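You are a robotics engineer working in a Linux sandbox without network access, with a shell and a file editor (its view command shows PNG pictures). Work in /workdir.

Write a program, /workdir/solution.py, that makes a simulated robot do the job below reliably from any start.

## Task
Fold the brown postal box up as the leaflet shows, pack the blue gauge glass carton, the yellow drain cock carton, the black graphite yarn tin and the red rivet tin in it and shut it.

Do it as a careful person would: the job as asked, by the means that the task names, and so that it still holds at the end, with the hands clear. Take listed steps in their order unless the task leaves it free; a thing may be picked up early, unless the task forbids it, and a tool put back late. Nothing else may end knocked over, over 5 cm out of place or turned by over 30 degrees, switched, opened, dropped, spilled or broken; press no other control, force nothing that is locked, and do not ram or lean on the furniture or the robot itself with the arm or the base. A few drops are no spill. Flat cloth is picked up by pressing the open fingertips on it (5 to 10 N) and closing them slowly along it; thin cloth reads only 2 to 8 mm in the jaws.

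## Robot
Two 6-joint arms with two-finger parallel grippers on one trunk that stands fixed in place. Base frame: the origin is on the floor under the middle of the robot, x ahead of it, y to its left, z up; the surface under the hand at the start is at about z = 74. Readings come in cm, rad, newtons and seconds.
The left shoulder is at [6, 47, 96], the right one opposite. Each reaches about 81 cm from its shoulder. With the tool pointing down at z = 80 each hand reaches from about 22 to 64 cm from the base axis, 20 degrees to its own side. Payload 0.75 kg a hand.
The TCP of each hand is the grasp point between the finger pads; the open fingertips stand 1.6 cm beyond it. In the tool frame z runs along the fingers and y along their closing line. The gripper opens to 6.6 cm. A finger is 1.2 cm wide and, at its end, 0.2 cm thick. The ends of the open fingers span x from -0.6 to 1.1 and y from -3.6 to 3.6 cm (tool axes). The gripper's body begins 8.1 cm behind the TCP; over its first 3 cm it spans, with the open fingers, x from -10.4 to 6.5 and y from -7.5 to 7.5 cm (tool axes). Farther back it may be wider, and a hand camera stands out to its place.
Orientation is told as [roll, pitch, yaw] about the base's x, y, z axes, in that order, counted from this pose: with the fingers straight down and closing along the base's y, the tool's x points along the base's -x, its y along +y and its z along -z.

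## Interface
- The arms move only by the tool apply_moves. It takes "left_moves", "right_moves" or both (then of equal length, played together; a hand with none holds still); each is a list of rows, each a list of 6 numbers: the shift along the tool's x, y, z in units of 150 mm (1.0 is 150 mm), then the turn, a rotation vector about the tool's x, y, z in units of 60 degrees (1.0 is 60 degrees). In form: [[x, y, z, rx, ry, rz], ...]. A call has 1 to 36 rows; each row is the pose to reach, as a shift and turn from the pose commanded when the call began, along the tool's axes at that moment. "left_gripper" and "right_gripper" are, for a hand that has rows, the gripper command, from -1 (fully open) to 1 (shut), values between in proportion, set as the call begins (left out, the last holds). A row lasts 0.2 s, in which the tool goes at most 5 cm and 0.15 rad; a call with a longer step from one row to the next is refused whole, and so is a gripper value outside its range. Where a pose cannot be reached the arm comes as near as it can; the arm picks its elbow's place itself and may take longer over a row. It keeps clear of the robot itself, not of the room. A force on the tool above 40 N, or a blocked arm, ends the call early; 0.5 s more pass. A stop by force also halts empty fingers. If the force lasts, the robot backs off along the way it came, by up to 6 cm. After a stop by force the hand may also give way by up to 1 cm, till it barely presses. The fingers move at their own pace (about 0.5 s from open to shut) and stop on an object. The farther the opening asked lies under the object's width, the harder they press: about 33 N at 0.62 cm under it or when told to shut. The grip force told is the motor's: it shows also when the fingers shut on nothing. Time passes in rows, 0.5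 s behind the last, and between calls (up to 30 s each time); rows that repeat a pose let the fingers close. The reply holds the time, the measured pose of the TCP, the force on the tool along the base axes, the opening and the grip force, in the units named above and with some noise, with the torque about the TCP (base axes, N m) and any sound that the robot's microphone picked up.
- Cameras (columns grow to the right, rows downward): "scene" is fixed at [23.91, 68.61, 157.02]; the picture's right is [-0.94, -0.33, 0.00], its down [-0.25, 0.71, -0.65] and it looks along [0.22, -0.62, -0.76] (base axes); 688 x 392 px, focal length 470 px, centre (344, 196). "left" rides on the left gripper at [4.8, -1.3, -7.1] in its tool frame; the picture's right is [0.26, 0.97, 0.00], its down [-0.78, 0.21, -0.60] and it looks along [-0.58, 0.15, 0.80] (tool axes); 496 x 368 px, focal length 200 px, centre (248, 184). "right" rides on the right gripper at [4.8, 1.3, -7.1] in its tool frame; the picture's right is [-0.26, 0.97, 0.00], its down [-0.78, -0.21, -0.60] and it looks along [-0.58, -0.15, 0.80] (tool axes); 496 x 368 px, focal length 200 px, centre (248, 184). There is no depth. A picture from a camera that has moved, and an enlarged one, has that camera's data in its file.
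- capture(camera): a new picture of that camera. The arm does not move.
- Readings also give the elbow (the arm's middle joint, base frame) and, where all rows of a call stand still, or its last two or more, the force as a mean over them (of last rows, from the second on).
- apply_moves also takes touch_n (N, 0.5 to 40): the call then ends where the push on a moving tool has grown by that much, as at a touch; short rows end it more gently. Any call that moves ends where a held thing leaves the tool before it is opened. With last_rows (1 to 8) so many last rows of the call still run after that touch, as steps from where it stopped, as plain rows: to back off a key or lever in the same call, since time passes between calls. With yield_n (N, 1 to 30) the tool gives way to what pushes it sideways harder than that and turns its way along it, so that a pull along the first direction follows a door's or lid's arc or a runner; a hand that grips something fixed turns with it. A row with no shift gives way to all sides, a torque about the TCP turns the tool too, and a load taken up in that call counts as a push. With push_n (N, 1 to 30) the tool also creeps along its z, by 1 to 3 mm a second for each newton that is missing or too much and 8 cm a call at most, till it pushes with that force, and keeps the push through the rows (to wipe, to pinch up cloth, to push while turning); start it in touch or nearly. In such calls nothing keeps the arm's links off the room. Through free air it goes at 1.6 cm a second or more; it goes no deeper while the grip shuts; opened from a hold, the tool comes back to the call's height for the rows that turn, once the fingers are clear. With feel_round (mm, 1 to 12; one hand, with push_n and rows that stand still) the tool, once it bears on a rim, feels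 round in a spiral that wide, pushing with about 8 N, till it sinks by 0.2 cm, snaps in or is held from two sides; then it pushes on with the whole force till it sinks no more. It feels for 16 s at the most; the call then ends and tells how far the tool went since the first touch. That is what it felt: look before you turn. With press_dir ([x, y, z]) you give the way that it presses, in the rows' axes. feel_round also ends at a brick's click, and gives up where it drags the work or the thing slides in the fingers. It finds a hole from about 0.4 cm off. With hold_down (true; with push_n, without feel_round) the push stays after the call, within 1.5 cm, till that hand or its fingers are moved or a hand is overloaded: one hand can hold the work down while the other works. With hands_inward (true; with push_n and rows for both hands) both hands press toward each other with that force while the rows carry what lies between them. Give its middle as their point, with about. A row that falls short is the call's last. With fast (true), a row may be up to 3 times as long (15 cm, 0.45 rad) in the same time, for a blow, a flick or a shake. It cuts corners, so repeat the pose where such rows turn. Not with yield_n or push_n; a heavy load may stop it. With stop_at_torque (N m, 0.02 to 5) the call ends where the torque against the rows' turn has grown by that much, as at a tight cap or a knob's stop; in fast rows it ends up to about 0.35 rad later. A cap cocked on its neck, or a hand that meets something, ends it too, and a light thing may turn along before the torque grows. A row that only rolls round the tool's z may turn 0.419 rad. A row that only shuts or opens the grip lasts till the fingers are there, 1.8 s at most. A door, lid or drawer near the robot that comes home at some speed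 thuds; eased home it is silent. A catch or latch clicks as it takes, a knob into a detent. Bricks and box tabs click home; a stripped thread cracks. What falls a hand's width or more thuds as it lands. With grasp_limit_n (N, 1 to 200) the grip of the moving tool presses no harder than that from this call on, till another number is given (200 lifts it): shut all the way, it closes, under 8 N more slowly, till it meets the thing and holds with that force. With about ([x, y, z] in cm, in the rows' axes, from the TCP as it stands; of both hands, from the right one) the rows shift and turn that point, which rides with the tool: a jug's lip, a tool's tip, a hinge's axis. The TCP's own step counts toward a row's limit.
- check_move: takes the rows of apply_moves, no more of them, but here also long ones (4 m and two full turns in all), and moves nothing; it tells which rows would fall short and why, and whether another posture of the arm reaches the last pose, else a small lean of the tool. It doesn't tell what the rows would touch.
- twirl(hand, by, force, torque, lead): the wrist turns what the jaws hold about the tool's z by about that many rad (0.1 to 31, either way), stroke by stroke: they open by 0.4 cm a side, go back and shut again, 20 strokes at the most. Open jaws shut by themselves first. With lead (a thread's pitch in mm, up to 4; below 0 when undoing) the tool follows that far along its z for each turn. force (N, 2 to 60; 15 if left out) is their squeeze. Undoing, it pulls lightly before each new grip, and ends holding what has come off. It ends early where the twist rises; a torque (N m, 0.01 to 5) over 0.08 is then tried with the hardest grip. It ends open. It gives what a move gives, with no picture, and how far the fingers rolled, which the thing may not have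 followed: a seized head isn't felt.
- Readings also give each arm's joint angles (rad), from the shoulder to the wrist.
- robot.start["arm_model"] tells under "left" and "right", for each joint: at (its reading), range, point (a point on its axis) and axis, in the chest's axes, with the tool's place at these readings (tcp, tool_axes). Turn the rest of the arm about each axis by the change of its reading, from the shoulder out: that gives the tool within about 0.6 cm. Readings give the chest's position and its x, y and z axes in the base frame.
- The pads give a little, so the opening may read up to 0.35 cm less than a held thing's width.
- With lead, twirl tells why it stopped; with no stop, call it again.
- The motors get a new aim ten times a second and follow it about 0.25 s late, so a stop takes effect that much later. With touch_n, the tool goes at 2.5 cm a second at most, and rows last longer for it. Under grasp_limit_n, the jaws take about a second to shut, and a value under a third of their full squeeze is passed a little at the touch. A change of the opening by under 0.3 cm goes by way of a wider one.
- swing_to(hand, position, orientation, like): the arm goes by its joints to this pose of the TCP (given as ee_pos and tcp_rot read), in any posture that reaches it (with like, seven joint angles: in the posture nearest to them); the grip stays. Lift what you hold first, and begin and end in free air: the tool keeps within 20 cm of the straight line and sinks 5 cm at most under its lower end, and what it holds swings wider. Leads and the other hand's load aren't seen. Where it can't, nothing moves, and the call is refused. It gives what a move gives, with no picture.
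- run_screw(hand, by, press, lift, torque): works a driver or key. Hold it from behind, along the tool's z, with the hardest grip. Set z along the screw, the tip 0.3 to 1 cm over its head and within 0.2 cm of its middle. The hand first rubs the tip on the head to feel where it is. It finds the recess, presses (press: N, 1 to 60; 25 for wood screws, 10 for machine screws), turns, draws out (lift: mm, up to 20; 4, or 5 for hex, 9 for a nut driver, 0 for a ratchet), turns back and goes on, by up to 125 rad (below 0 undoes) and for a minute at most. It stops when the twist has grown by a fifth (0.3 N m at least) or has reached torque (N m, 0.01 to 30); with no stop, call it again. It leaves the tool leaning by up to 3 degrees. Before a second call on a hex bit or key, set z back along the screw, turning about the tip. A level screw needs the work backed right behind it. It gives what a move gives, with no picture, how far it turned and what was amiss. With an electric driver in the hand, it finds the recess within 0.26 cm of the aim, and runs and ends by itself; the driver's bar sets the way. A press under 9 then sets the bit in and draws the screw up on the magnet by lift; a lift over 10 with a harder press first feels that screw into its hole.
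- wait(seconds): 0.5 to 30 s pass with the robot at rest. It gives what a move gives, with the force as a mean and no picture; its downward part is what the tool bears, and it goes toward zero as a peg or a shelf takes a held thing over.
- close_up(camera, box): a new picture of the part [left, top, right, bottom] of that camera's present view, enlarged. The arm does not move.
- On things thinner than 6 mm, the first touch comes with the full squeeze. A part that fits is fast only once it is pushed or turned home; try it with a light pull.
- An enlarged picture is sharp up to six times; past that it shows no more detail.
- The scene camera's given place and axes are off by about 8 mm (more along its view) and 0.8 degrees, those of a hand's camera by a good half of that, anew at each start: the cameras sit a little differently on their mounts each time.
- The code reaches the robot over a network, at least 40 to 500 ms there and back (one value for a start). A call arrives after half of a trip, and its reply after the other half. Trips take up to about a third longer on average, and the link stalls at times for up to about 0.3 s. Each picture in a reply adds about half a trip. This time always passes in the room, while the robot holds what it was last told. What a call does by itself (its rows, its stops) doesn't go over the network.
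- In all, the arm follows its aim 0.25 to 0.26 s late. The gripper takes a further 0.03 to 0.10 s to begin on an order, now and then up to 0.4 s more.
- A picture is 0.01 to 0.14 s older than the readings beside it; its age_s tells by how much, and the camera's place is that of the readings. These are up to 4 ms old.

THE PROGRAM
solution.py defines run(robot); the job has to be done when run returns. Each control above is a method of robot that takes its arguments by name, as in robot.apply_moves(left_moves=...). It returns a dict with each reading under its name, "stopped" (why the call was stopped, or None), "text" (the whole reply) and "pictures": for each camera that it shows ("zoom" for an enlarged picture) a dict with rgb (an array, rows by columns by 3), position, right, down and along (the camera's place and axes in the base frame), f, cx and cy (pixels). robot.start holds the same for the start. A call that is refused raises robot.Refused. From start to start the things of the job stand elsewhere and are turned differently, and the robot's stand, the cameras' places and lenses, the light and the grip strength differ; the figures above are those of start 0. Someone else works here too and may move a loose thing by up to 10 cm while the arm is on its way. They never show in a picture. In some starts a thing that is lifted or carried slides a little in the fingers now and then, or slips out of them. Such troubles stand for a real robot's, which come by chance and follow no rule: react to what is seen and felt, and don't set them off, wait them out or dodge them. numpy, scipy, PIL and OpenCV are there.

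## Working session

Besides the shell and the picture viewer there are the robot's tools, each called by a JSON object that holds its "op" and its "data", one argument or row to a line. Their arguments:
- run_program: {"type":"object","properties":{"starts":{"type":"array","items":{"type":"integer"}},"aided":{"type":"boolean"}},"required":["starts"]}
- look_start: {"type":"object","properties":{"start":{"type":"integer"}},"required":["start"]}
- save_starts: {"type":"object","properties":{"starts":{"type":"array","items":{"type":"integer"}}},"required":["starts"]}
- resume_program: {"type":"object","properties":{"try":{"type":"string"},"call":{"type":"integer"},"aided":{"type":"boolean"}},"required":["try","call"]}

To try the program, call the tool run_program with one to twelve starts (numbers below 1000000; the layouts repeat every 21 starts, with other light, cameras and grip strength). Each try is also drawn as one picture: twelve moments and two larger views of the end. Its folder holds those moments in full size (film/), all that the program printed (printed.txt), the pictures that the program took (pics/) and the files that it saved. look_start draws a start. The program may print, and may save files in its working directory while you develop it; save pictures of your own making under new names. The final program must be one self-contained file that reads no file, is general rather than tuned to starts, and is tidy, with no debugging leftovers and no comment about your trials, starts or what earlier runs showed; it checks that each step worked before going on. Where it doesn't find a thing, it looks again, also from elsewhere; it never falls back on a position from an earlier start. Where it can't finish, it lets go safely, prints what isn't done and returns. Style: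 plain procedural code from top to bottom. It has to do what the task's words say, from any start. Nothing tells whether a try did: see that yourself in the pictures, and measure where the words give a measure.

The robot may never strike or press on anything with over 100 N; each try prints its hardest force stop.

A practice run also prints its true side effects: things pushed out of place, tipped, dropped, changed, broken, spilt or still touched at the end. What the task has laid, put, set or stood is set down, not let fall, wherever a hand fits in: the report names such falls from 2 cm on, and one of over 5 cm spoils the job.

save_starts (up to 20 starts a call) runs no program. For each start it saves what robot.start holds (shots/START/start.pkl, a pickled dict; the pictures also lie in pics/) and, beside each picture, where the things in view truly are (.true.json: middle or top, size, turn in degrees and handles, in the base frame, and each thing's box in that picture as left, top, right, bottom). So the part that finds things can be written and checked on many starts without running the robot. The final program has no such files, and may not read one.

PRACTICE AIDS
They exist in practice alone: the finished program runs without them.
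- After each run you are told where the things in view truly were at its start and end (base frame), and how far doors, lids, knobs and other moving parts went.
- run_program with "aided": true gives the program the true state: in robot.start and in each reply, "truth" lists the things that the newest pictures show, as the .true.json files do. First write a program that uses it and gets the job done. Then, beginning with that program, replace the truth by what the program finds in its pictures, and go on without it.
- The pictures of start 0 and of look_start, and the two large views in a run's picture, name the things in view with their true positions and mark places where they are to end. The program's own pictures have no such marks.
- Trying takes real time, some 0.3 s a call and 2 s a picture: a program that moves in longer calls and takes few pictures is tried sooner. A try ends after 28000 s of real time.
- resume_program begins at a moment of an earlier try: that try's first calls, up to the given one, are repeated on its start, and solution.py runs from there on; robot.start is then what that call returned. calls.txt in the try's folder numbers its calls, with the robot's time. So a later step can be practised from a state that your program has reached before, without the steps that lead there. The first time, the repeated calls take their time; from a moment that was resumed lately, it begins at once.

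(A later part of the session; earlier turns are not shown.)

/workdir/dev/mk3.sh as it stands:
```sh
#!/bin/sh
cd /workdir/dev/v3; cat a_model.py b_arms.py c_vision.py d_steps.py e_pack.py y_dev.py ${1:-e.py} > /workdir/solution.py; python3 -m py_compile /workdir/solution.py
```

View /workdir/runs/136_start59/film.png

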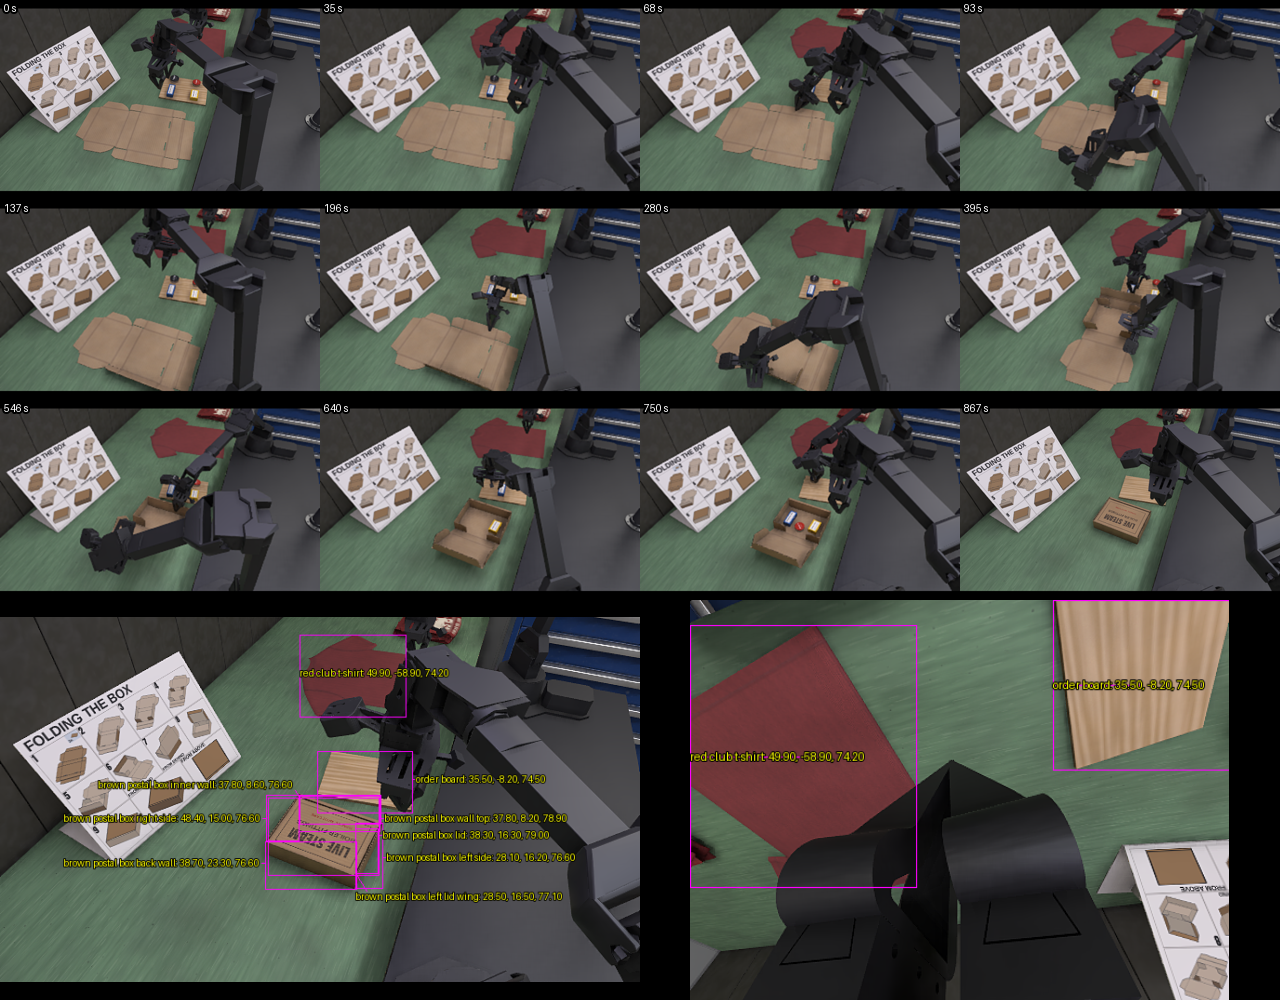

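{"op": "run_program", "data": {
  "starts": [65,66,67,68,69,70]
}}

```text
start 65: the program ran to its end; ended at 834 s after 455 calls; force stops 0; side effects: none; picture: runs/137_start65/film.png
truly, at the start (base frame, cm): brown postal box middle [43.5, 25.7, 74.1], turned -75.0 degrees; blue gauge glass carton middle [44.3, -0.8, 76.0], turned -92.0 degrees; brown postal box inside top [43.7, 25.7, 74.3], turned -75.0 degrees; yellow drain cock carton middle [32.6, 0.0, 76.0], turned -92.0 degrees; black graphite yarn tin middle [44.0, -10.0, 75.9], turned -92.0 degrees; red rivet tin middle [32.3, -9.2, 75.9], turned -92.0 degrees; order board middle [38.0, -4.4, 74.5], turned -92.0 degrees; brown postal box left side middle [40.2, 37.8, 74.1], turned to 0.0 degrees (shut 90.0, open 0.0); brown postal box front wall middle [33.8, 23.0, 74.1], turned to -0.0 degrees (shut 90.0, open 0.0); brown postal box left front ear middle [30.3, 35.1, 74.1], turned to -0.0 degrees (shut 90.0, open 0.0); brown postal box wall top middle [31.2, 22.3, 74.1], turned to -0.0 degrees (shut 90.0, open 0.0); brown postal box inner wall middle [28.6, 21.6, 74.1], turned to -0.0 degrees (shut 90.0, open 0.0); brown postal box left back ear middle [49.9, 40.5, 74.1], turned to 0.0 degrees (shut 90.0, open 0.0); brown postal box back wall middle [53.3, 28.4, 74.1], turned to -0.0 degrees (shut 90.0, open 0.0); brown postal box right front ear middle [37.0, 10.9, 74.1], turned to -0.0 degrees (shut 90.0, open 0.0); brown postal box right side middle [46.9, 13.6, 74.1], turned to 0.0 degrees (shut 90.0, open 0.0)
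truly, at the end (base frame, cm): brown postal box middle [39.0, 15.2, 74.1], turned -4.0 degrees; brown postal box left back ear middle [32.1, 23.1, 76.6], turned to 89.4 degrees (shut 90.0, open 0.0); brown postal box left lid wing middle [29.3, 16.3, 77.2], turned to 87.7 degrees (shut 90.0, open 0.0); brown postal box left side middle [28.9, 15.9, 76.6], turned to 89.3 degrees (shut 90.0, open 0.0); order board middle [38.0, -4.4, 74.5], turned -92.0 degrees; brown postal box lid middle [39.1, 15.9, 79.0], turned to 92.0 degrees (shut 90.0, open 0.0); brown postal box back wall middle [39.6, 23.0, 76.6], turned to 87.3 degrees (shut 90.0, open 0.0); brown postal box left front ear middle [31.3, 8.4, 76.6], turned to 89.6 degrees (shut 90.0, open 0.0); brown postal box wall top middle [38.5, 7.9, 78.9], turned to 90.8 degrees (shut 90.0, open 0.0); red club t-shirt middle [54.9, -53.9, 74.2], its own corners (two of the hem, then the upper outer ends) [[31.3, -75.2, 74.2], [26.9, -39.0, 74.3], [64.2, -25.1, 74.3], [70.8, -79.6, 74.3]], the middle of its top edge [77.1, -51.2, 74.2], 100% lying open; brown postal box lid flap middle [38.6, 8.7, 77.2], turned to 87.5 degrees (shut 90.0, open 0.0); brown postal box inner wall middle [38.5, 8.3, 76.6], turned to 88.3 degrees (shut 90.0, open 0.0); brown postal box front wall middle [38.5, 7.5, 76.6], turned to 89.4 degrees (shut 90.0, open 0.0); brown postal box right lid wing middle [48.8, 14.9, 77.2], turned to 87.7 degrees (shut 90.0, open 0.0); brown postal box right side middle [49.2, 14.5, 76.6], turned to 89.2 degrees (shut 90.0, open 0.0)
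truly, parts that move: brown postal box left side turns from 90 (shut) to 0 (open) degrees: 0 at the start, 0 to 140.4 on the way, 89.3 at the end; brown postal box front wall turns from 90 (shut) to 0 (open) degrees: -0 at the start, -0 to 91.3 on the way, 89.4 at the end; brown postal box left front ear turns from 90 (shut) to 0 (open) degrees: -0 at the start, -7.5 to 156.5 on the way, 89.6 at the end; brown postal box wall top turns from 90 (shut) to 0 (open) degrees: -0 at the start, -0 to 97.4 on the way, 90.8 at the end; brown postal box inner wall turns from 90 (shut) to 0 (open) degrees: -0 at the start, -0 to 110 on the way, 88.3 at the end; brown postal box left back ear turns from 90 (shut) to 0 (open) degrees: 0 at the start, -7.5 to 157.8 on the way, 89.4 at the end; brown postal box back wall turns from 90 (shut) to 0 (open) degrees: -0 at the start, -1.9 to 90.6 on the way, 87.3 at the end; brown postal box right front ear turns from 90 (shut) to 0 (open) degrees: -0 at the start, -7.3 to 158.4 on the way, 89.6 at the end
The box is folded, packed and shut.

start 66: the program ran to its end; ended at 771 s after 452 calls; force stops 0; side effects: none; picture: runs/137_start66/film.png
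truly, at the start (base frame, cm): brown postal box middle [35.9, 21.7, 74.1], turned -99.0 degrees; blue gauge glass carton middle [41.6, -2.4, 76.0], turned -89.0 degrees; brown postal box inside top [36.1, 21.7, 74.3], turned -99.0 degrees; yellow drain cock carton middle [29.9, -2.2, 76.0], turned -89.0 degrees; black graphite yarn tin middle [41.7, -11.6, 75.9], turned -89.0 degrees; red rivet tin middle [30.0, -11.4, 75.9], turned -89.0 degrees; brown postal box front wall middle [25.9, 23.3, 74.1], turned to -0.0 degrees (shut 90.0, open 0.0); brown postal box left side middle [37.8, 34.2, 74.1], turned to 0.0 degrees (shut 90.0, open 0.0); brown postal box wall top middle [23.2, 23.7, 74.1], turned to -0.0 degrees (shut 90.0, open 0.0); brown postal box back wall middle [45.9, 20.2, 74.1], turned to -0.0 degrees (shut 90.0, open 0.0); brown postal box left front ear middle [27.7, 35.7, 74.1], turned to -0.0 degrees (shut 90.0, open 0.0); brown postal box inner wall middle [20.6, 24.1, 74.1], turned to -0.0 degrees (shut 90.0, open 0.0); brown postal box right side middle [34.0, 9.3, 74.1], turned to 0.0 degrees (shut 90.0, open 0.0); brown postal box left back ear middle [47.7, 32.6, 74.1], turned to 0.0 degrees (shut 90.0, open 0.0); brown postal box right front ear middle [23.9, 10.9, 74.1], turned to -0.0 degrees (shut 90.0, open 0.0); order board middle [35.4, -6.3, 74.5], turned -89.0 degrees
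truly, at the end (base frame, cm): brown postal box middle [38.3, 14.9, 74.1], turned -2.0 degrees; brown postal box inside top [38.3, 15.1, 74.3], turned -2.0 degrees; brown postal box left back ear middle [31.1, 22.4, 76.6], turned to 90.7 degrees (shut 90.0, open 0.0); brown postal box left lid wing middle [28.6, 15.6, 77.0], turned to 87.7 degrees (shut 90.0, open 0.0); brown postal box left side middle [28.2, 15.2, 76.6], turned to 89.4 degrees (shut 90.0, open 0.0); brown postal box back wall middle [38.6, 22.6, 76.6], turned to 87.9 degrees (shut 90.0, open 0.0); brown postal box lid middle [38.3, 15.6, 78.8], turned to 93.2 degrees (shut 90.0, open 0.0); brown postal box wall top middle [38.1, 7.5, 79.0], turned to 90.6 degrees (shut 90.0, open 0.0); brown postal box right back ear middle [46.0, 22.0, 76.6], turned to 89.9 degrees (shut 90.0, open 0.0); order board middle [35.4, -6.3, 74.5], turned -89.0 degrees; brown postal box lid flap middle [38.1, 8.4, 76.7], turned to 86.6 degrees (shut 90.0, open 0.0); brown postal box inner wall middle [38.1, 7.9, 76.6], turned to 88.6 degrees (shut 90.0, open 0.0); brown postal box front wall middle [38.1, 7.2, 76.6], turned to 89.4 degrees (shut 90.0, open 0.0); brown postal box right lid wing middle [48.1, 15.0, 77.0], turned to 87.7 degrees (shut 90.0, open 0.0); brown postal box right side middle [48.5, 14.6, 76.6], turned to 89.3 degrees (shut 90.0, open 0.0)
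truly, parts that move: brown postal box front wall turns from 90 (shut) to 0 (open) degrees: -0 at the start, -0 to 91.3 on the way, 89.4 at the end; brown postal box left side turns from 90 (shut) to 0 (open) degrees: 0 at the start, 0 to 141.3 on the way, 89.4 at the end; brown postal box wall top turns from 90 (shut) to 0 (open) degrees: -0 at the start, -0 to 97.6 on the way, 90.6 at the end; brown postal box back wall turns from 90 (shut) to 0 (open) degrees: -0 at the start, -2.1 to 90.6 on the way, 87.9 at the end; brown postal box left front ear turns from 90 (shut) to 0 (open) degrees: -0 at the start, -8.8 to 158 on the way, 89.6 at the end; brown postal box inner wall turns from 90 (shut) to 0 (open) degrees: -0 at the start, -0 to 110.4 on the way, 88.6 at the end; brown postal box right side turns from 90 (shut) to 0 (open) degrees: 0 at the start, -0.1 to 141.2 on the way, 89.3 at the end; brown postal box left back ear turns from 90 (shut) to 0 (open) degrees: 0 at the start, -8.9 to 156.3 on the way, 90.7 at the end
The box is folded, packed and shut.

start 67: the program ran to its end; ended at 1168 s after 593 calls; force stops 0; side effects: none; picture: runs/137_start67/film.png
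truly, at the start (base frame, cm): brown postal box middle [35.3, 18.3, 74.1], turned -125.0 degrees; blue gauge glass carton middle [42.8, -12.4, 76.0], turned -88.0 degrees; brown postal box inside top [35.5, 18.2, 74.3], turned -125.0 degrees; yellow drain cock carton middle [31.1, -12.4, 76.0], turned -88.0 degrees; black graphite yarn tin middle [43.1, -21.6, 75.9], turned -88.0 degrees; red rivet tin middle [31.4, -21.6, 75.9], turned -88.0 degrees; order board middle [36.7, -16.4, 74.5], turned -88.0 degrees; brown postal box right side middle [28.2, 8.0, 74.1], turned to 0.0 degrees (shut 90.0, open 0.0); brown postal box right lid wing middle [45.2, -2.5, 74.1], turned to 0.0 degrees (shut 90.0, open 0.0); brown postal box back wall middle [43.6, 12.6, 74.1], turned to -0.0 degrees (shut 90.0, open 0.0); brown postal box front wall middle [27.0, 24.0, 74.1], turned to -0.0 degrees (shut 90.0, open 0.0); brown postal box right back ear middle [36.4, 2.3, 74.1], turned to 0.0 degrees (shut 90.0, open 0.0); brown postal box right front ear middle [19.8, 13.8, 74.1], turned to -0.0 degrees (shut 90.0, open 0.0); brown postal box wall top middle [24.8, 25.6, 74.1], turned to -0.0 degrees (shut 90.0, open 0.0); brown postal box inner wall middle [22.6, 27.1, 74.1], turned to -0.0 degrees (shut 90.0, open 0.0); brown postal box left side middle [42.5, 28.7, 74.1], turned to 0.0 degrees (shut 90.0, open 0.0)
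truly, at the end (base frame, cm): brown postal box middle [38.3, 15.5, 74.1], turned -1.0 degrees; order board middle [36.7, -16.4, 74.5], turned -88.0 degrees; brown postal box left back ear middle [30.9, 22.9, 76.6], turned to 89.6 degrees (shut 90.0, open 0.0); brown postal box left lid wing middle [28.5, 16.0, 77.1], turned to 87.7 degrees (shut 90.0, open 0.0); brown postal box left side middle [28.1, 15.6, 76.6], turned to 89.2 degrees (shut 90.0, open 0.0); brown postal box lid middle [38.3, 16.2, 79.0], turned to 92.5 degrees (shut 90.0, open 0.0); brown postal box back wall middle [38.4, 23.2, 76.6], turned to 87.4 degrees (shut 90.0, open 0.0); brown postal box left front ear middle [30.9, 8.2, 76.6], turned to 89.6 degrees (shut 90.0, open 0.0); brown postal box wall top middle [38.2, 8.1, 79.0], turned to 80.8 degrees (shut 90.0, open 0.0); brown postal box lid flap middle [38.2, 8.9, 77.0], turned to 87.1 degrees (shut 90.0, open 0.0); brown postal box inner wall middle [38.2, 8.5, 76.7], turned to 98.3 degrees (shut 90.0, open 0.0); brown postal box front wall middle [38.2, 7.8, 76.6], turned to 89.5 degrees (shut 90.0, open 0.0); brown postal box right lid wing middle [48.1, 15.7, 77.1], turned to 87.7 degrees (shut 90.0, open 0.0); brown postal box right side middle [48.5, 15.3, 76.6], turned to 89.2 degrees (shut 90.0, open 0.0); red club t-shirt middle [49.9, -63.9, 74.2], its own corners (two of the hem, then the upper outer ends) [[26.4, -85.1, 74.2], [21.9, -48.9, 74.3], [59.2, -35.1, 74.3], [65.8, -89.6, 74.3]], the middle of its top edge [72.1, -61.1, 74.2], 100% lying open
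truly, parts that move: brown postal box right side turns from 90 (shut) to 0 (open) degrees: 0 at the start, -0.1 to 141.1 on the way, 89.2 at the end; brown postal box right lid wing turns from 90 (shut) to 0 (open) degrees: 0 at the start, 0 to 148.6 on the way, 87.7 at the end; brown postal box back wall turns from 90 (shut) to 0 (open) degrees: -0 at the start, -2.6 to 90.6 on the way, 87.4 at the end; brown postal box front wall turns from 90 (shut) to 0 (open) degrees: -0 at the start, -1.3 to 91.4 on the way, 89.5 at the end; brown postal box right back ear turns from 90 (shut) to 0 (open) degrees: 0 at the start, -8.5 to 155.6 on the way, 89.6 at the end; brown postal box right front ear turns from 90 (shut) to 0 (open) degrees: -0 at the start, -8.5 to 157.4 on the way, 89.6 at the end; brown postal box wall top turns from 90 (shut) to 0 (open) degrees: -0 at the start, -1.5 to 96.7 on the way, 80.8 at the end; brown postal box inner wall turns from 90 (shut) to 0 (open) degrees: -0 at the start, -1.5 to 112.5 on the way, 98.3 at the end
Trying again to fold the front wall: the inner wall does not go down
The box is folded, packed and shut.

start 68: the program ran to its end; ended at 906 s after 510 calls; force stops 0; side effects: none; picture: runs/137_start68/film.png
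truly, at the start (base frame, cm): brown postal box middle [37.1, 19.1, 74.1], turned -81.0 degrees; blue gauge glass carton middle [42.9, -5.6, 76.0], turned -94.0 degrees; brown postal box inside top [37.2, 19.2, 74.3], turned -81.0 degrees; yellow drain cock carton middle [31.2, -4.4, 76.0], turned -94.0 degrees; black graphite yarn tin middle [42.2, -14.8, 75.9], turned -94.0 degrees; red rivet tin middle [30.6, -13.5, 75.9], turned -94.0 degrees; order board middle [36.4, -9.0, 74.5], turned -94.0 degrees; brown postal box front wall middle [27.1, 17.6, 74.1], turned to -0.0 degrees (shut 90.0, open 0.0); brown postal box right side middle [39.0, 6.7, 74.1], turned to 0.0 degrees (shut 90.0, open 0.0); brown postal box right front ear middle [28.8, 5.2, 74.1], turned to -0.0 degrees (shut 90.0, open 0.0); brown postal box wall top middle [24.4, 17.2, 74.1], turned to -0.0 degrees (shut 90.0, open 0.0); brown postal box inner wall middle [21.7, 16.8, 74.1], turned to -0.0 degrees (shut 90.0, open 0.0); brown postal box back wall middle [47.0, 20.7, 74.1], turned to -0.0 degrees (shut 90.0, open 0.0); brown postal box right back ear middle [48.9, 8.2, 74.1], turned to 0.0 degrees (shut 90.0, open 0.0); brown postal box left side middle [35.2, 31.6, 74.1], turned to 0.0 degrees (shut 90.0, open 0.0); brown postal box left front ear middle [25.1, 30.0, 74.1], turned to -0.0 degrees (shut 90.0, open 0.0)
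truly, at the end (base frame, cm): brown postal box middle [38.1, 15.5, 74.1], turned -2.0 degrees; brown postal box inside top [38.1, 15.6, 74.3], turned -2.0 degrees; order board middle [36.4, -9.0, 74.5], turned -94.0 degrees; brown postal box left back ear middle [30.9, 23.1, 76.6], turned to 89.4 degrees (shut 90.0, open 0.0); brown postal box left lid wing middle [28.4, 16.2, 77.0], turned to 87.7 degrees (shut 90.0, open 0.0); brown postal box left side middle [28.0, 15.8, 76.6], turned to 89.4 degrees (shut 90.0, open 0.0); brown postal box lid middle [38.2, 16.2, 78.9], turned to 93.3 degrees (shut 90.0, open 0.0); brown postal box back wall middle [38.4, 23.2, 76.6], turned to 87.4 degrees (shut 90.0, open 0.0); brown postal box wall top middle [37.9, 8.1, 78.9], turned to 92.1 degrees (shut 90.0, open 0.0); brown postal box lid flap middle [37.9, 8.9, 76.8], turned to 86.3 degrees (shut 90.0, open 0.0); red club t-shirt middle [49.9, -58.9, 74.2], its own corners (two of the hem, then the upper outer ends) [[26.3, -80.2, 74.2], [21.9, -44.0, 74.3], [59.2, -30.1, 74.3], [65.8, -84.6, 74.3]], the middle of its top edge [72.1, -56.2, 74.2], 100% lying open; brown postal box inner wall middle [37.9, 8.5, 76.6], turned to 87.1 degrees (shut 90.0, open 0.0); brown postal box front wall middle [37.9, 7.8, 76.6], turned to 89.4 degrees (shut 90.0, open 0.0); brown postal box right lid wing middle [47.9, 15.5, 77.0], turned to 87.7 degrees (shut 90.0, open 0.0); brown postal box right side middle [48.3, 15.1, 76.6], turned to 89.4 degrees (shut 90.0, open 0.0)
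truly, parts that move: brown postal box front wall turns from 90 (shut) to 0 (open) degrees: -0 at the start, -0 to 91.3 on the way, 89.4 at the end; brown postal box right side turns from 90 (shut) to 0 (open) degrees: 0 at the start, -0.1 to 141.5 on the way, 89.4 at the end; brown postal box right front ear turns from 90 (shut) to 0 (open) degrees: -0 at the start, -9 to 156.4 on the way, 89.6 at the end; brown postal box wall top turns from 90 (shut) to 0 (open) degrees: -0 at the start, -0 to 98 on the way, 92.1 at the end; brown postal box inner wall turns from 90 (shut) to 0 (open) degrees: -0 at the start, -0 to 109.5 on the way, 87.1 at the end; brown postal box back wall turns from 90 (shut) to 0 (open) degrees: -0 at the start, -1.8 to 90.6 on the way, 87.4 at the end; brown postal box right back ear turns from 90 (shut) to 0 (open) degrees: 0 at the start, -9.1 to 154.5 on the way, 89.4 at the end; brown postal box left side turns from 90 (shut) to 0 (open) degrees: 0 at the start, 0 to 141.8 on the way, 89.4 at the end
The box is folded, packed and shut.

start 69: the program ran to its end; ended at 991 s after 560 calls; force stops 0; side effects: none; picture: runs/137_start69/film.png
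truly, at the start (base frame, cm): brown postal box middle [42.1, 17.0, 74.1], turned -56.0 degrees; blue gauge glass carton middle [43.9, -10.7, 76.0], turned -88.0 degrees; brown postal box inside top [42.2, 17.0, 74.3], turned -56.0 degrees; yellow drain cock carton middle [32.2, -10.8, 76.0], turned -88.0 degrees; black graphite yarn tin middle [44.3, -19.9, 75.9], turned -88.0 degrees; red rivet tin middle [32.6, -20.0, 75.9], turned -88.0 degrees; brown postal box front wall middle [33.8, 11.3, 74.1], turned to -0.0 degrees (shut 90.0, open 0.0); brown postal box wall top middle [31.5, 9.7, 74.1], turned to -0.0 degrees (shut 90.0, open 0.0); brown postal box inner wall middle [29.3, 8.2, 74.1], turned to -0.0 degrees (shut 90.0, open 0.0); brown postal box left front ear middle [26.5, 21.5, 74.1], turned to -0.0 degrees (shut 90.0, open 0.0); brown postal box left side middle [35.0, 27.3, 74.1], turned to 0.0 degrees (shut 90.0, open 0.0); brown postal box right front ear middle [40.7, 0.8, 74.1], turned to -0.0 degrees (shut 90.0, open 0.0); order board middle [37.9, -14.8, 74.5], turned -88.0 degrees; brown postal box right side middle [49.2, 6.6, 74.1], turned to 0.0 degrees (shut 90.0, open 0.0); brown postal box back wall middle [50.4, 22.6, 74.1], turned to -0.0 degrees (shut 90.0, open 0.0); brown postal box left back ear middle [43.3, 33.0, 74.1], turned to 0.0 degrees (shut 90.0, open 0.0)
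truly, at the end (base frame, cm): brown postal box middle [38.4, 15.7, 74.1], turned 1.0 degrees; order board middle [37.9, -14.8, 74.5], turned -88.0 degrees; brown postal box left back ear middle [30.9, 23.0, 76.6], turned to 89.5 degrees (shut 90.0, open 0.0); brown postal box left lid wing middle [28.7, 16.1, 77.0], turned to 87.7 degrees (shut 90.0, open 0.0); brown postal box left side middle [28.3, 15.6, 76.6], turned to 89.3 degrees (shut 90.0, open 0.0); brown postal box back wall middle [38.4, 23.5, 76.6], turned to 87.4 degrees (shut 90.0, open 0.0); brown postal box lid middle [38.4, 16.4, 78.9], turned to 93.3 degrees (shut 90.0, open 0.0); brown postal box left front ear middle [31.3, 8.3, 76.6], turned to 89.6 degrees (shut 90.0, open 0.0); brown postal box wall top middle [38.5, 8.4, 78.9], turned to 91.5 degrees (shut 90.0, open 0.0); brown postal box lid flap middle [38.5, 9.2, 76.8], turned to 86.3 degrees (shut 90.0, open 0.0); brown postal box inner wall middle [38.5, 8.8, 76.6], turned to 87.7 degrees (shut 90.0, open 0.0); brown postal box front wall middle [38.5, 8.0, 76.6], turned to 89.4 degrees (shut 90.0, open 0.0); brown postal box right lid wing middle [48.2, 16.3, 77.0], turned to 87.7 degrees (shut 90.0, open 0.0); brown postal box right side middle [48.6, 15.8, 76.6], turned to 89.3 degrees (shut 90.0, open 0.0)
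truly, parts that move: brown postal box front wall turns from 90 (shut) to 0 (open) degrees: -0 at the start, -0 to 91.3 on the way, 89.4 at the end; brown postal box wall top turns from 90 (shut) to 0 (open) degrees: -0 at the start, -0 to 97.5 on the way, 91.5 at the end; brown postal box inner wall turns from 90 (shut) to 0 (open) degrees: -0 at the start, -0 to 109.2 on the way, 87.7 at the end; brown postal box left front ear turns from 90 (shut) to 0 (open) degrees: -0 at the start, -8.8 to 157.6 on the way, 89.6 at the end; brown postal box left side turns from 90 (shut) to 0 (open) degrees: 0 at the start, 0 to 141.2 on the way, 89.3 at the end; brown postal box right front ear turns from 90 (shut) to 0 (open) degrees: -0 at the start, -9.1 to 157.3 on the way, 89.6 at the end; brown postal box right side turns from 90 (shut) to 0 (open) degrees: 0 at the start, -0.1 to 141.4 on the way, 89.3 at the end; brown postal box back wall turns from 90 (shut) to 0 (open) degrees: -0 at the start, -2.1 to 90.6 on the way, 87.4 at the end
Trying again to pack the red rivet tin: the right hand was stopped: stopped in row 8 (right hand): the held thing left the tool; the commanded pose is now the measured one
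Trying again to pack the black graphite yarn tin: the right hand was stopped: stopped in row 9 (right hand): the held thing left the tool; the commanded pose is now the measured one
The box is folded, packed and shut.

start 70: the program ran to its end; ended at 884 s after 488 calls; force stops 0; side effects: none; picture: runs/137_start70/film.png
truly, at the start (base frame, cm): brown postal box middle [39.8, 24.3, 74.1], turned -72.0 degrees; blue gauge glass carton middle [43.5, -5.2, 76.0], turned -84.0 degrees; brown postal box inside top [40.0, 24.3, 74.3], turned -72.0 degrees; yellow drain cock carton middle [31.8, -6.1, 76.0], turned -84.0 degrees; black graphite yarn tin middle [44.5, -14.4, 75.9], turned -84.0 degrees; red rivet tin middle [32.8, -15.3, 75.9], turned -84.0 degrees; order board middle [37.7, -9.7, 74.5], turned -84.0 degrees; brown postal box front wall middle [30.3, 21.1, 74.1], turned to -0.0 degrees (shut 90.0, open 0.0); brown postal box left side middle [35.9, 36.2, 74.1], turned to 0.0 degrees (shut 90.0, open 0.0); brown postal box wall top middle [27.7, 20.3, 74.1], turned to -0.0 degrees (shut 90.0, open 0.0); brown postal box back wall middle [49.4, 27.4, 74.1], turned to -0.0 degrees (shut 90.0, open 0.0); brown postal box left front ear middle [26.2, 33.0, 74.1], turned to -0.0 degrees (shut 90.0, open 0.0); brown postal box inner wall middle [25.1, 19.4, 74.1], turned to -0.0 degrees (shut 90.0, open 0.0); brown postal box right side middle [43.8, 12.3, 74.1], turned to 0.0 degrees (shut 90.0, open 0.0); brown postal box left back ear middle [45.4, 39.3, 74.1], turned to 0.0 degrees (shut 90.0, open 0.0); brown postal box right front ear middle [34.0, 9.1, 74.1], turned to -0.0 degrees (shut 90.0, open 0.0)
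truly, at the end (base frame, cm): brown postal box middle [38.2, 14.4, 74.1], turned -4.0 degrees; order board middle [37.8, -9.7, 74.5], turned -84.0 degrees; brown postal box left back ear middle [31.2, 22.3, 76.6], turned to 89.4 degrees (shut 90.0, open 0.0); brown postal box left lid wing middle [28.5, 15.5, 77.0], turned to 87.7 degrees (shut 90.0, open 0.0); brown postal box left side middle [28.0, 15.1, 76.6], turned to 89.3 degrees (shut 90.0, open 0.0); brown postal box back wall middle [38.7, 22.2, 76.6], turned to 87.4 degrees (shut 90.0, open 0.0); brown postal box lid middle [38.2, 15.1, 78.8], turned to 93.4 degrees (shut 90.0, open 0.0); brown postal box wall top middle [37.7, 7.1, 79.0], turned to 90.5 degrees (shut 90.0, open 0.0); red club t-shirt middle [49.9, -58.9, 74.2], its own corners (two of the hem, then the upper outer ends) [[26.3, -80.2, 74.2], [21.9, -44.0, 74.3], [59.2, -30.1, 74.3], [65.8, -84.6, 74.3]], the middle of its top edge [72.1, -56.2, 74.2], 100% lying open; brown postal box lid flap middle [37.8, 7.9, 76.8], turned to 86.2 degrees (shut 90.0, open 0.0); brown postal box inner wall middle [37.7, 7.5, 76.6], turned to 88.7 degrees (shut 90.0, open 0.0); brown postal box front wall middle [37.7, 6.8, 76.6], turned to 89.4 degrees (shut 90.0, open 0.0); brown postal box right lid wing middle [48.0, 14.2, 77.0], turned to 87.7 degrees (shut 90.0, open 0.0); brown postal box right side middle [48.3, 13.7, 76.6], turned to 89.3 degrees (shut 90.0, open 0.0)
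truly, parts that move: brown postal box front wall turns from 90 (shut) to 0 (open) degrees: -0 at the start, -0 to 91.3 on the way, 89.4 at the end; brown postal box left side turns from 90 (shut) to 0 (open) degrees: 0 at the start, 0 to 140.9 on the way, 89.3 at the end; brown postal box wall top turns from 90 (shut) to 0 (open) degrees: -0 at the start, -0 to 97.3 on the way, 90.5 at the end; brown postal box back wall turns from 90 (shut) to 0 (open) degrees: -0 at the start, -1.8 to 90.6 on the way, 87.4 at the end; brown postal box left front ear turns from 90 (shut) to 0 (open) degrees: -0 at the start, -8.2 to 156.3 on the way, 89.6 at the end; brown postal box inner wall turns from 90 (shut) to 0 (open) degrees: -0 at the start, -0 to 109 on the way, 88.7 at the end; brown postal box right side turns from 90 (shut) to 0 (open) degrees: 0 at the start, -0.1 to 140.4 on the way, 89.3 at the end; brown postal box left back ear turns from 90 (shut) to 0 (open) degrees: 0 at the start, -8.2 to 157.5 on the way, 89.4 at the end
Trying again to pack the blue gauge glass carton: the right hand was stopped: stopped in row 7 (right hand): the held thing left the tool; the commanded pose is now the measured one
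The box is folded, packed and shut.
```

```bash
cd /workdir; cmp solution.py dev/final_3.py && echo same; ls runs/137_start67 runs/137_start67/film | head -40; wc -l runs/137_start67/calls.txt; ls runs/137_start67/pics | wc -l; cat runs/137_start67/printed.txt; cat dev/v3/e_pack.py
```

```text
same
runs/137_start67:
calls.txt
film
film.png
pics
printed.txt
solution.py

runs/137_start67/film:
00_0s.png
01_36s.png
02_83s.png
03_125s.png
04_183s.png
05_257s.png
06_417s.png
07_574s.png
08_716s.png
09_837s.png
10_1031s.png
11_1168s.png
593 runs/137_start67/calls.txt
230
Trying again to fold the front wall: the inner wall does not go down
The box is folded, packed and shut.


# ---------------------------------------------------------------- packing

def see_item(name, view, near, distance):
    """Find an item about near, and what it stands on: the box's floor, the bench or the board."""
    score, point, yaw = match_item(name, view, near, distance)
    bench = from_above(view, view['bench'], point, ITEMS[name][0] / 2 + 1).mean()
    height = BENCH + CARD if np.all(np.abs(in_box(point)) < (7, 10)) else BENCH if bench > 0.4 else BOARD
    if height != near[2]:
        score, point, yaw = match_item(name, view, np.array([*point[:2], height]), 2)
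    dev_item(name, view, score, point, yaw)  #DEV
    return (point, yaw) if score > 0.3 else None


def search_item(name, first=0):
    """Look for an item all over the work place, from the scene camera and from both hands.
    Returns its place and turn, or None."""
    lookouts = [('scene', 36, -2), ('right', 36, -6), ('right', 36, -20), ('left', 38, 14), ('right', 44, -10),
                ('left', 36, 30)]
    for camera, x, y in lookouts[first:] + lookouts[:first]:
        middle = np.array([x, y, BOARD])
        for hand in HANDS:
            if hand != camera:
                park(hand)
        if camera == 'scene':
            views = [look_closely(middle + 24 * np.array([X, -X, Y, -Y]))]
        else:
            views = view_from(camera, middle + 6 * Y, 0, 0, -90, 32)
        for view in views:
            found = see_item(name, view, middle, 22)
            if found:
                return found
    return None


def free_spot():
    """A bare place on the board or on the bench that both hands reach."""
    views = view_from('right', np.array([33.0, 3.0, BOARD]), 0, 0, -90, 28)

    def merit(spot):
        bare = sum(from_above(view, view['card' if spot[2] == BOARD else 'bench'], spot, 4).mean() for view in views)
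        return bare - sum(max(0, item_axes(hand, 'tin', spot, 0)[1] - 12) for hand in HANDS) / 50

    return max((np.array([x, y, z]) for x in range(30, 39) for y in range(-8, 3) for z in (BOARD, BENCH)), key=merit)


def item_axes(hand, name, point, yaw):
    """The hand's axes for taking an item across its width, and how far it has to lean to reach it."""
    toward = unit((point - SHOULDER[hand]) * [1, 1, 0])
    way = level(yaw) * np.sign(level(yaw) @ toward) if 'carton' in name else toward
    lean = lean_for(hand, point + 0.3 * Z, way, reach=55.5)
    return axes(leaning(way, lean), -way), lean


def item_pose(point, R, height=0.0):
    """The pose in which the pads' ends are on the sides of an item that stands so high above point."""
    return point + (1.2 + height) * Z - R @ [0.25, 0, 0.8], R


def hover_pose(point, R, distance):
    """The pose from which the hand's camera has an item in full view."""
    return shifted(item_pose(point, R), R @ [0.22 * distance, 0, -distance])


def pick(hand, name, point, yaw):
    """Hover over an item, follow it by the hand's camera and take it. Returns where it was, or None."""
    width = ITEMS[name][1]
    R = item_axes(hand, name, point, yaw)[0]
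    swing(hand, hover_pose(point, R, 15), [item_pose(point, R)])
    go(hand, state[hand], width=6.6, hold=3)
    found = see_item(name, look(hand), point, 12)
    for _ in range(3):
        if not found or item_axes(hand, name, *found)[1] > 30:
            return None
        point, yaw = found
        R = item_axes(hand, name, point, yaw)[0]
        go(hand, [hover_pose(point, R, 13), hover_pose(point, R, 7)], step=2.5, hold=2)
        found = see_item(name, look(hand), point, 12)
        if found and np.linalg.norm(found[0] - point) < 1.5:
            break
    else:
        return None
    point = found[0]
    go(hand, item_pose(point, R, 2.8), step=1.5, hold=1, width=min(6.6, width + 2.2))
    trim(hand)
    go(hand, item_pose(point, R), step=1, hold=1)
    go(hand, state[hand], width=0, hold=6, grasp_limit_n=16)
    status(f'picked {name}', [hand])  #DEV
    if not width - 0.6 < opening(hand) < width + 0.4:
        raise Failed(f'the {name} is not in the jaws')
    return point


def put(hand, name, start, goal, way):
    """Carry the held item from start to goal, its length along way, and set it down."""
    R0 = state[hand][1]
    heading = -unit(R0[:, 0] * [1, 1, 0])
    R = turn(Z, np.degrees(np.arctan2(np.cross(heading, way)[2], heading @ way))) @ R0
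    height = BENCH + 8.2 if hand == 'left' else BOARD + 4.2  # with room for the item to slide in the jaws
    go(hand, [item_pose(start, R0, height - start[2]), item_pose(goal, R, height - goal[2])], step=2.2, hold=1)
    if opening(hand) < ITEMS[name][1] - 0.8:
        raise Failed(f'the {name} has slipped')
    trim(hand)
    go(hand, item_pose(goal, R, 1.2), step=1.5)
    move(hand, item_pose(goal, R, -0.1), step=0.5, hold=2)
    status(f'put {name}', [hand])  #DEV
    move(hand, state[hand], width=ITEMS[name][1] + 1.3, hold=4, grasp_limit_n=200)
    go(hand, shifted(state[hand], 13 * Z), step=2.5, hold=2)


def pack_item(name, found, lookout):
    """The left hand lays an item in the box; one beyond its reach the right hand first moves nearer.
    Returns whether the item was then seen in its place."""
    set_down = False
    dev_checkpoint(name)  #DEV
    for _ in range(5):
        try:
            found = found or search_item(name, lookout)
            if not found:
                print(f'The {name} is not to be seen.')
                return False
            point, yaw = found
            hand = 'left' if item_axes('left', name, point, yaw)[1] < 25 else 'right'
            park(OTHER[hand])
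            if hand == 'left':
                locate('back wall')
                if set_down and point[2] < BOARD and np.all(np.abs(in_box(point) - ITEMS[name][2:]) < 1.2):
                    return True
                goal, way = box_point(BOX, *ITEMS[name][2:], CARD), -box_axes(BOX)[1]
            else:
                goal = free_spot()
                log('  spot', goal)  #DEV
                way = unit((SHOULDER['left'] - goal) * [1, 1, 0])
            found, set_down = None, False
            start = pick(hand, name, point, yaw)
            if start is not None:
                put(hand, name, start, goal, way)
                found, set_down = see_item(name, look(hand), goal, 6), True
        except (Failed, state['robot'].Refused) as trouble:
            print(f'Trying again to pack the {name}: {trouble}')
            log('FAILED', trouble)  #DEV
            found = None
            clear_hands()
    return False


def pack():
    """Pack the items, the nearest first. One that gives trouble waits till the others are out of its way,
    and till the box has been drawn away, in case it lies against that."""
    places = {name: search_item(name) for name in ITEMS}
    waiting = sorted(ITEMS, key=lambda name: np.linalg.norm(places[name][0] - SHOULDER['left']) if places[name] else 99)
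    for lookout in range(4):
        waiting = [name for name in waiting if not pack_item(name, places.pop(name, None), lookout)]
        if not waiting:
            return
        if lookout == 0:
            locate('back wall')
            work('draw the box away', lambda: slide_box(TURNED_PLACE), lambda: stands_at(TURNED_PLACE), 'back wall')
    raise Failed(f"could not pack the {' and the '.join(waiting)}")


# ---------------------------------------------------------------- shutting the lid

def cradle(back_wall, lid, far=4.6):
    """The left hand's pose with one fingertip so far up the lid and the other behind the back wall."""
    _, U, V = box_axes(BOX)
    bent = {**BOX, 'back wall': back_wall, 'lid': lid}
    upper = on_panel(bent, 'lid', 12.47 + far, 0, -CARD / 2)
    across = upper - on_panel(bent, 'back wall', 11.07, 0, -CARD / 2)
    R = axes(leaning(-U, min(58, np.degrees(np.arctan2(across[2], -across @ U)))), V)
    return tip_pose(upper, R, np.sign(R[2, 1]) * 2.4)


def lower_lid():
    """A fingertip of the right hand stops the box from sliding, while the left pushes the back wall up
    and brings the lid down till its wings are inside the sides. A lid that has been bent before
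    is pushed close to its crease, or it would fold before the wall is up."""
    _, U, V = box_axes(BOX)
    stop = tip_pose(box_point(BOX, -8.0, 2, 2.5), axes(leaning(U, 48), V))
    swing('right', shifted(stop, -4 * U + 8 * Z))
    go('right', [shifted(stop, -2 * U), stop], step=1.5, width=0, hold=1)
    start, lid = BOX['back wall'], BOX['lid']
    if lid < 25:
        under, stations = cradle(start - 12, lid, 13), ((40, 12), (58, 10), (72, 7.7), (84, 5.7))
    else:
        under, stations = shifted(cradle(start, lid, 2.5), 1.5 * U), ((55, 2.3), (72, 2.2), (88, 2.2))
    swing('left', shifted(under, 9 * U + 20 * Z), [under, cradle(90, 40), cradle(90, 90)])
    go('left', [shifted(under, 9 * U + 3 * Z), shifted(under, 4 * U), under], step=3, width=4.6)
    BOX.update({'back wall': 55.0, 'lid': 35.0})
    go('left', [cradle(max(start, angle), lid, far) for angle, far in stations], step=1.5)
    status('wall up', HANDS)  #DEV
    go('left', [cradle(92, max(lid, angle)) for angle in (15, 30, 40, 50, 60, 65)], step=0.6, angle=0.07, hold=1)
    status('lowered', HANDS)  #DEV


def on_tuck_flap(lid, angle, far, v):
    """A point of the tuck flap's outer face, so far from its crease, when the back wall is upright."""
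    return on_panel({**BOX, 'back wall': 90, 'lid': lid, 'tuck flap': angle}, 'tuck flap', 26.72 + far, v, -0.25)


def lid_angle():
    """How far the lid is down: the right hand's camera sees the tuck flap's edge against the dark gap."""
    go('right', [shifted(state['right'], shift * box_axes(BOX)[1] + rise * Z) for shift, rise in ((-2, 0), (-5, 2))],
       step=1.5, hold=2)
    view = look('right')

    def contrast(lid):
        edge = np.array([[on_tuck_flap(lid, BOX['tuck flap'], 3.9, v) for v in np.arange(2.5, 7, 0.5)]])
        above, below = (sample(view['red'], project(view, edge + rise * Z)) for rise in (0.2, -0.2))
        return np.mean((above - below) / (above + below + 20))

    log('   contrast', ' '.join(f'{100 * contrast(a):.0f}' for a in range(54, 77)))  #DEV
    return max(np.arange(56, 74, 0.5), key=contrast)


def tuck_in():
    """The right fingertip bends the tuck flap in behind the front wall, and the left presses the lid home."""
    U, lid, start = box_axes(BOX)[1], lid_angle(), BOX['tuck flap']
    log('   lid', lid, start, TR['lid']['now'] + TR['back wall']['now'] - 90 if TR else '')  #DEV

    def on_tuck(lid, angle, far):
        return tip_pose(on_tuck_flap(lid, angle, far, 2), state['right'][1])

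    first = on_tuck(lid, start, 2.1)
    go('right', shifted(first, -2.5 * U + 0.5 * Z), step=1.5, hold=1)
    go('right', [on_tuck(lid, angle, 2.1) for angle in steps(start - 10, 108, 10)], step=0.5, hold=1)
    status('pushed', HANDS)  #DEV
    go('right', on_tuck(79, 108, 1.9), step=0.5, other=cradle(91, 87), hold=2)
    status('entered', HANDS)  #DEV
    go('right', shifted(state['right'], -3 * U + 2 * Z), other=cradle(91, 90), step=1.5, hold=1)
    go('left', cradle(91, 92), step=0.5, hold=3)
    status('home', HANDS)  #DEV
    go('left', [shifted(state['left'], 3 * U + 6 * Z), shifted(state['left'], 13 * U + 16 * Z)], step=1.5)
    go('right', shifted(state['right'], -4 * U + 8 * Z))
    park('right')
    BOX.update({'back wall': 90.0, 'lid': 90.0, 'tuck flap': 90.0})


def press_lid():
    """Press the lid's front edge down till it is level with the walls."""
    pose = tip_pose(box_point(BOX, -5.0, 0, 4.95), axes(-Z, -box_axes(BOX)[1]))
    swing('left', shifted(pose, 9 * Z))
    go('left', shifted(pose, 2.5 * Z), step=1.5, width=0, hold=1)
    trim('left')
    go('left', pose, step=0.5, hold=3)
    status('lid pressed', ['left'])  #DEV
    go('left', shifted(pose, 10 * Z))


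def draw_box_back():
    """The box has been pushed out of the right hand's reach: the left hand draws it back by its front wall."""
    path = [shifted(front_grasp(box), 0.6 * Z) for box in ways_to(PACKING_PLACE)]
    take('left', front_grasp(BOX), 'front wall', path)
    BOX.update(PACKING_PLACE)
    go('left', path + [front_grasp(BOX)], step=1.3, angle=0.07, hold=1)
    status('drawn', ['left'])  #DEV
    release('left', 3.0)
    locate('back wall')


def is_shut():
    return BOX['lid'] > 80 and BOX['back wall'] > 80


def shut_lid():
    if not stands_at(PACKING_PLACE, 3.0, 10):
        draw_box_back()
    lower_lid()
    tuck_in()
    locate('lid', 'back wall')
    if is_shut():
        press_lid()


def shut():
    work('shut the lid', shut_lid, is_shut, 'lid', 'back wall')


# ---------------------------------------------------------------- the job

def run(robot):
    begin(robot)
    to_do = {'fold the box': fold_box, 'pack the four things': pack, 'shut the box': shut}
    try:
        calibrate()
        for what, stage in list(to_do.items()):
            stage()
            del to_do[what]
        print('The box is folded, packed and shut.')
    except (Failed, robot.Refused) as trouble:
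        print(f"Stopped: {trouble}. Not done: {', '.join(to_do)}.")
    try:
        clear_hands()
    except robot.Refused as trouble:
        print(f'The hands could not be parked: {trouble}')
```

```bash
cd /workdir; grep -n "push_n" runs/137_start67/calls.txt | cut -c1-220 | tail -22; echo; sed -n '1,3p' runs/137_start67/calls.txt | cut -c1-200; for d in runs/132_start5*; do grep -h "pressed\]" $d/log.txt | grep -v lid | tail -1 | cut -c1-120; done; cat dev/v3/y_dev.py | head -101
```

```text
1 1.9 s swing_to
2 3.6 s swing_to
3 4.0 s capture
[pressed] #302 t=662.0 | l off=[ 0.2 -0.3 -0.3] trim=[ 0.  -0.1  0.1] F=[ 3. -3. 19.] w=0.0 | r off=[-0.1 -0.1 -0.1] F=[
[pressed] #303 t=563.0 | l off=[ 0.  -0.3 -0.4] trim=[ 0.1 -0.   0.1] F=[ 3. -3. 18.] w=0.0 | r off=[-0.1 -0.   0. ] F=[
[pressed] #429 t=856.8 | l off=[ 0.  -0.2 -0.3] trim=[0.1 0.  0.1] F=[ 4. -4. 19.] w=0.02 | r off=[-0.2 -0.1 -0.1] F=[ 5
[pressed] #302 t=625.4 | l off=[ 0.1 -0.6 -0.2] trim=[ 0.1 -0.   0.1] F=[ 4. -4. 19.] w=0.02 | r off=[-0.2 -0.  -0.1] F=
[pressed] #302 t=636.3 | l off=[-0.1 -0.3 -0.5] trim=[0.  0.  0.1] F=[ 3. -3. 18.] w=0.01 | r off=[-0.1 -0.  -0.1] F=[ 5
[pressed] #301 t=556.8 | l off=[ 0.  -0.4 -0.5] trim=[ 0.1 -0.1  0.1] F=[ 3. -3. 18.] w=0.0 | r off=[-0.2 -0.1 -0.1] F=[


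import pickle, os, time
np.set_printoptions(precision=2,suppress=True,linewidth=200)
LOG=open('log.txt','w'); STATES={}; TR={}; DEV={'calls':0,'pics':0}
def log(*a):
    print(*a,file=LOG); LOG.flush()
def short(k): return ''.join(w[0] for w in k.split()) if k!='lid' else k
def dev_note(r):
    DEV['calls']+=1
    seen=[]
    for o in r.get('truth',[]) or []:
        k=o['name'].replace('brown postal box ','').replace('lid flap','tuck flap'); TR[k]=o; seen.append(k)
    DEV['seen']=seen
def dev_row(hand,pose,angles,reached):
    if not reached: DEV['unreached']=pose[0]
def dev_moved(hand,goal,options):
    r=state['reading']
    if 'unreached' in DEV: log('  !! IK',hand,DEV.pop('unreached'),joints(hand))
    if r['stopped'] and 'touch_n' not in options: log('  !! STOP',hand,f"#{DEV['calls']-1}",r['stopped'][:100])
    p,R=measured(hand); e=np.linalg.norm(p-goal[0]); a=np.degrees(np.linalg.norm(rotation_vector(R.T@goal[1])))
    if not r['stopped'] and 'push_n' not in options and (e>1.5 or a>5): log(f'  !! short {hand} {p-goal[0]} {a:.0f}deg goal {goal[0]} #{DEV["calls"]-1}')
    odd=[l[:150] for l in r['text'].split('\n') if not l.startswith(('stop','left_','right_','clock','chest','left joints','right joints'))]
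    if odd and odd!=DEV.get('odd'): log('  text',odd); DEV['odd']=odd
    if 0 and any(w in r['text'].lower() for w in('sound','click','thud')): log('  sound t=',r['clock'],[l for l in r['text'].split('\n') if any(w in l.lower() for w in('sound','click','thud'))])
    keep()
def keep():
    STATES[state['reading']['clock']]=pickle.dumps((lean_state(),TR,DEV,BOX))
def save_states(): pickle.dump(STATES,open('states.pkl','wb'))
def dev_resume(robot,folder):
    st=pickle.load(open(folder+'/states.pkl','rb')); k=min(st,key=lambda c:abs(c-robot.start['clock']))
    a,b,c,d=pickle.loads(st[k]); BOX.update(d); state.update(a); TR.update(b); DEV.update(c); STATES.update({c:v for c,v in st.items() if c<=k}); log('resumed',k,robot.start['clock'])
    for h in HANDS:
        if h not in state['aim']: state['aim'][h]={'command':as_read(h,state[h],joints(h)),'drift':np.zeros(7)}
def angles(box=None):
    if box: return f"{box['x']:.1f} {box['y']:.1f} {box['yaw']:.1f} "+' '.join(f"{short(k)}={box[k]:.0f}" for k in PANELS if abs(box.get(k,0))>1.4)
    return ' '.join(f"{short(k)}={TR[k]['now']:.0f}" for k in PANELS if k in DEV['seen'] and 'now' in TR[k] and abs(TR[k]['now'])>1.4)
def status(tag='',hands=()):
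    r=state['reading']; b=TR.get('brown postal box',{})
    s=f"[{tag}] #{DEV['calls']-1} t={r['clock']}"
    if b: s+=f" box={b.get('centre')} {b.get('yaw',-90)+90:.0f}{' tilt=%d'%b['tilt'] if b['tilt'] else ''} {angles()}"
    for h in hands:
        p,R=measured(h); pc,Rc=state[h]
        s+=f" | {h[0]} off={(p-pc).round(1)}{'' if not state['trim'][h].any() else ' trim=%s'%state['trim'][h].round(1)} F={np.array(r.get(h+'_mean force',r[h+'_contact_force'])).round(0)} w={r[h+'_gripper_width']}"
    log(s)
def dev_look(camera,reply,name=None):
    dev_note(reply); DEV['pics']+=1
    pic=reply['pictures'].get(camera) or reply['pictures']['zoom']
    pickle.dump({'pic':pic,'cam':camera,'state':lean_state(),'box':dict(BOX),'reading':{k:v for k,v in state['reading'].items() if k not in('pictures','truth')},'truth':TR,'seen':DEV['seen']},open(f"{name or 'v%02d'%DEV['pics']}.pkl",'wb'))
    if name: cv2.imwrite(name+'.png',pic['rgb'][...,::-1])
def snap(cam,box=None,name=None):
    rb=state['robot']
    dev_look(cam,rb.close_up(camera=cam,box=[int(b) for b in box]) if box is not None else rb.capture(camera=cam),name)
def scene_zoom(P,half,name=None):
    d=placed(state['scene'],state['errors']['scene'])
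    u,v=project(d,P); k=half*d['f']/((np.asarray(P)-d['eye'])@d['axes'][:,2])
    return snap('scene',[max(0,u-k*1.75),max(0,v-k),min(688,u+k*1.75),min(392,v+k)],name)
def true_box():
    b=TR['brown postal box']; box={'x':b['centre'][0],'y':b['centre'][1],'yaw':b['yaw']+90,'tilt':0}
    for k in PANELS:
        if k!='base': box[k]=TR[k]['now'] if k in TR else 0.0
    if b['tilt']:
        box['tilt']=b['tilt']; U=box_axes(box)[1]; box=moved(box,7.8*(1-cos(b['tilt']))*U)
    if 'front wall' in DEV['seen'] and not b['tilt']:
        a=TR['front wall']['axis']; y=np.degrees(np.arctan2(-a[0],a[1]))
        if abs(y-box['yaw'])<1.2: box['yaw']=(y+box['yaw'])/2
    return box
def shot(name,half=16,u=3,v=0):
    scene_zoom(box_point(true_box(),u,v,4),half,name)
def true_look(lid=False):
    if lid:
        R,t=panel_frames(true_box())['lid']; scene_zoom(R@[22,0,0]+t,9)
    return true_box()

def lean_state():
    d={k:v for k,v in state.items() if k not in('robot','reading')}
    if 'scene' in d: d['scene']={k:(v if k not in('rgb','red','card','bench','evidence') else np.broadcast_to(np.uint8(0),(392,688))[:,:] if 0 else None) for k,v in d['scene'].items()}
    return d
def dev_checkpoint(what):
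    keep(); save_states(); log(f"--- {what} t={state['reading']['clock']}")
def dev_located(box,views,flaps,share):
    s=f"   seen#{DEV['pics']} {box['x']:.1f} {box['y']:.1f} {box['yaw']:.1f} {share} "
    if TR:
        t=true_box(); s+=f"err={box['x']-t['x']:.1f},{box['y']-t['y']:.1f},{box['yaw']-t['yaw']:.1f} "+' '.join(f"{short(k)}={box[k]:.0f}/{t[k]:.0f}" for k in flaps)+(f" tilt={t['tilt']}" if t['tilt'] else '')
    else: s+=' '.join(f"{short(k)}={box[k]:.0f}" for k in flaps)
    log(s)
    pickle.dump((dict(BOX),box,flaps,len(views)),open(f"loc{DEV['pics']:03d}.pkl",'wb'))
def dev_item(name,view,score,point,yaw):
    s=f"   item#{DEV['pics']} {name.split()[0]} {view['camera']} {score:.2f} {point.round(1)} {yaw:.0f}"
    if name in TR: s+=f" err={(point-TR[name]['centre']+Z).round(1)} {(yaw-TR[name]['yaw']+90)%180-90:.0f}"+(f" tilt={TR[name]['tilt']}" if TR[name]['tilt'] else '')
    log(s)
T0=time.time()
whole_run=run
def run(robot):
    try:
        if robot.start['clock']>0:
            state['robot']=robot; state['reading']=robot.start; dev_resume(robot,RESUME); dev_note(robot.start); DEV['calls']-=1
            body(robot)
        elif 'fresh' in globals(): begin(robot); fresh(robot)
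        else: whole_run(robot)
    finally: save_states(); log('end',state['reading']['clock'],f'real={time.time()-T0:.0f}')
```

```bash
cd /workdir; sh dev/mk3.sh; grep -c DEV solution.py
```

```text
86
```

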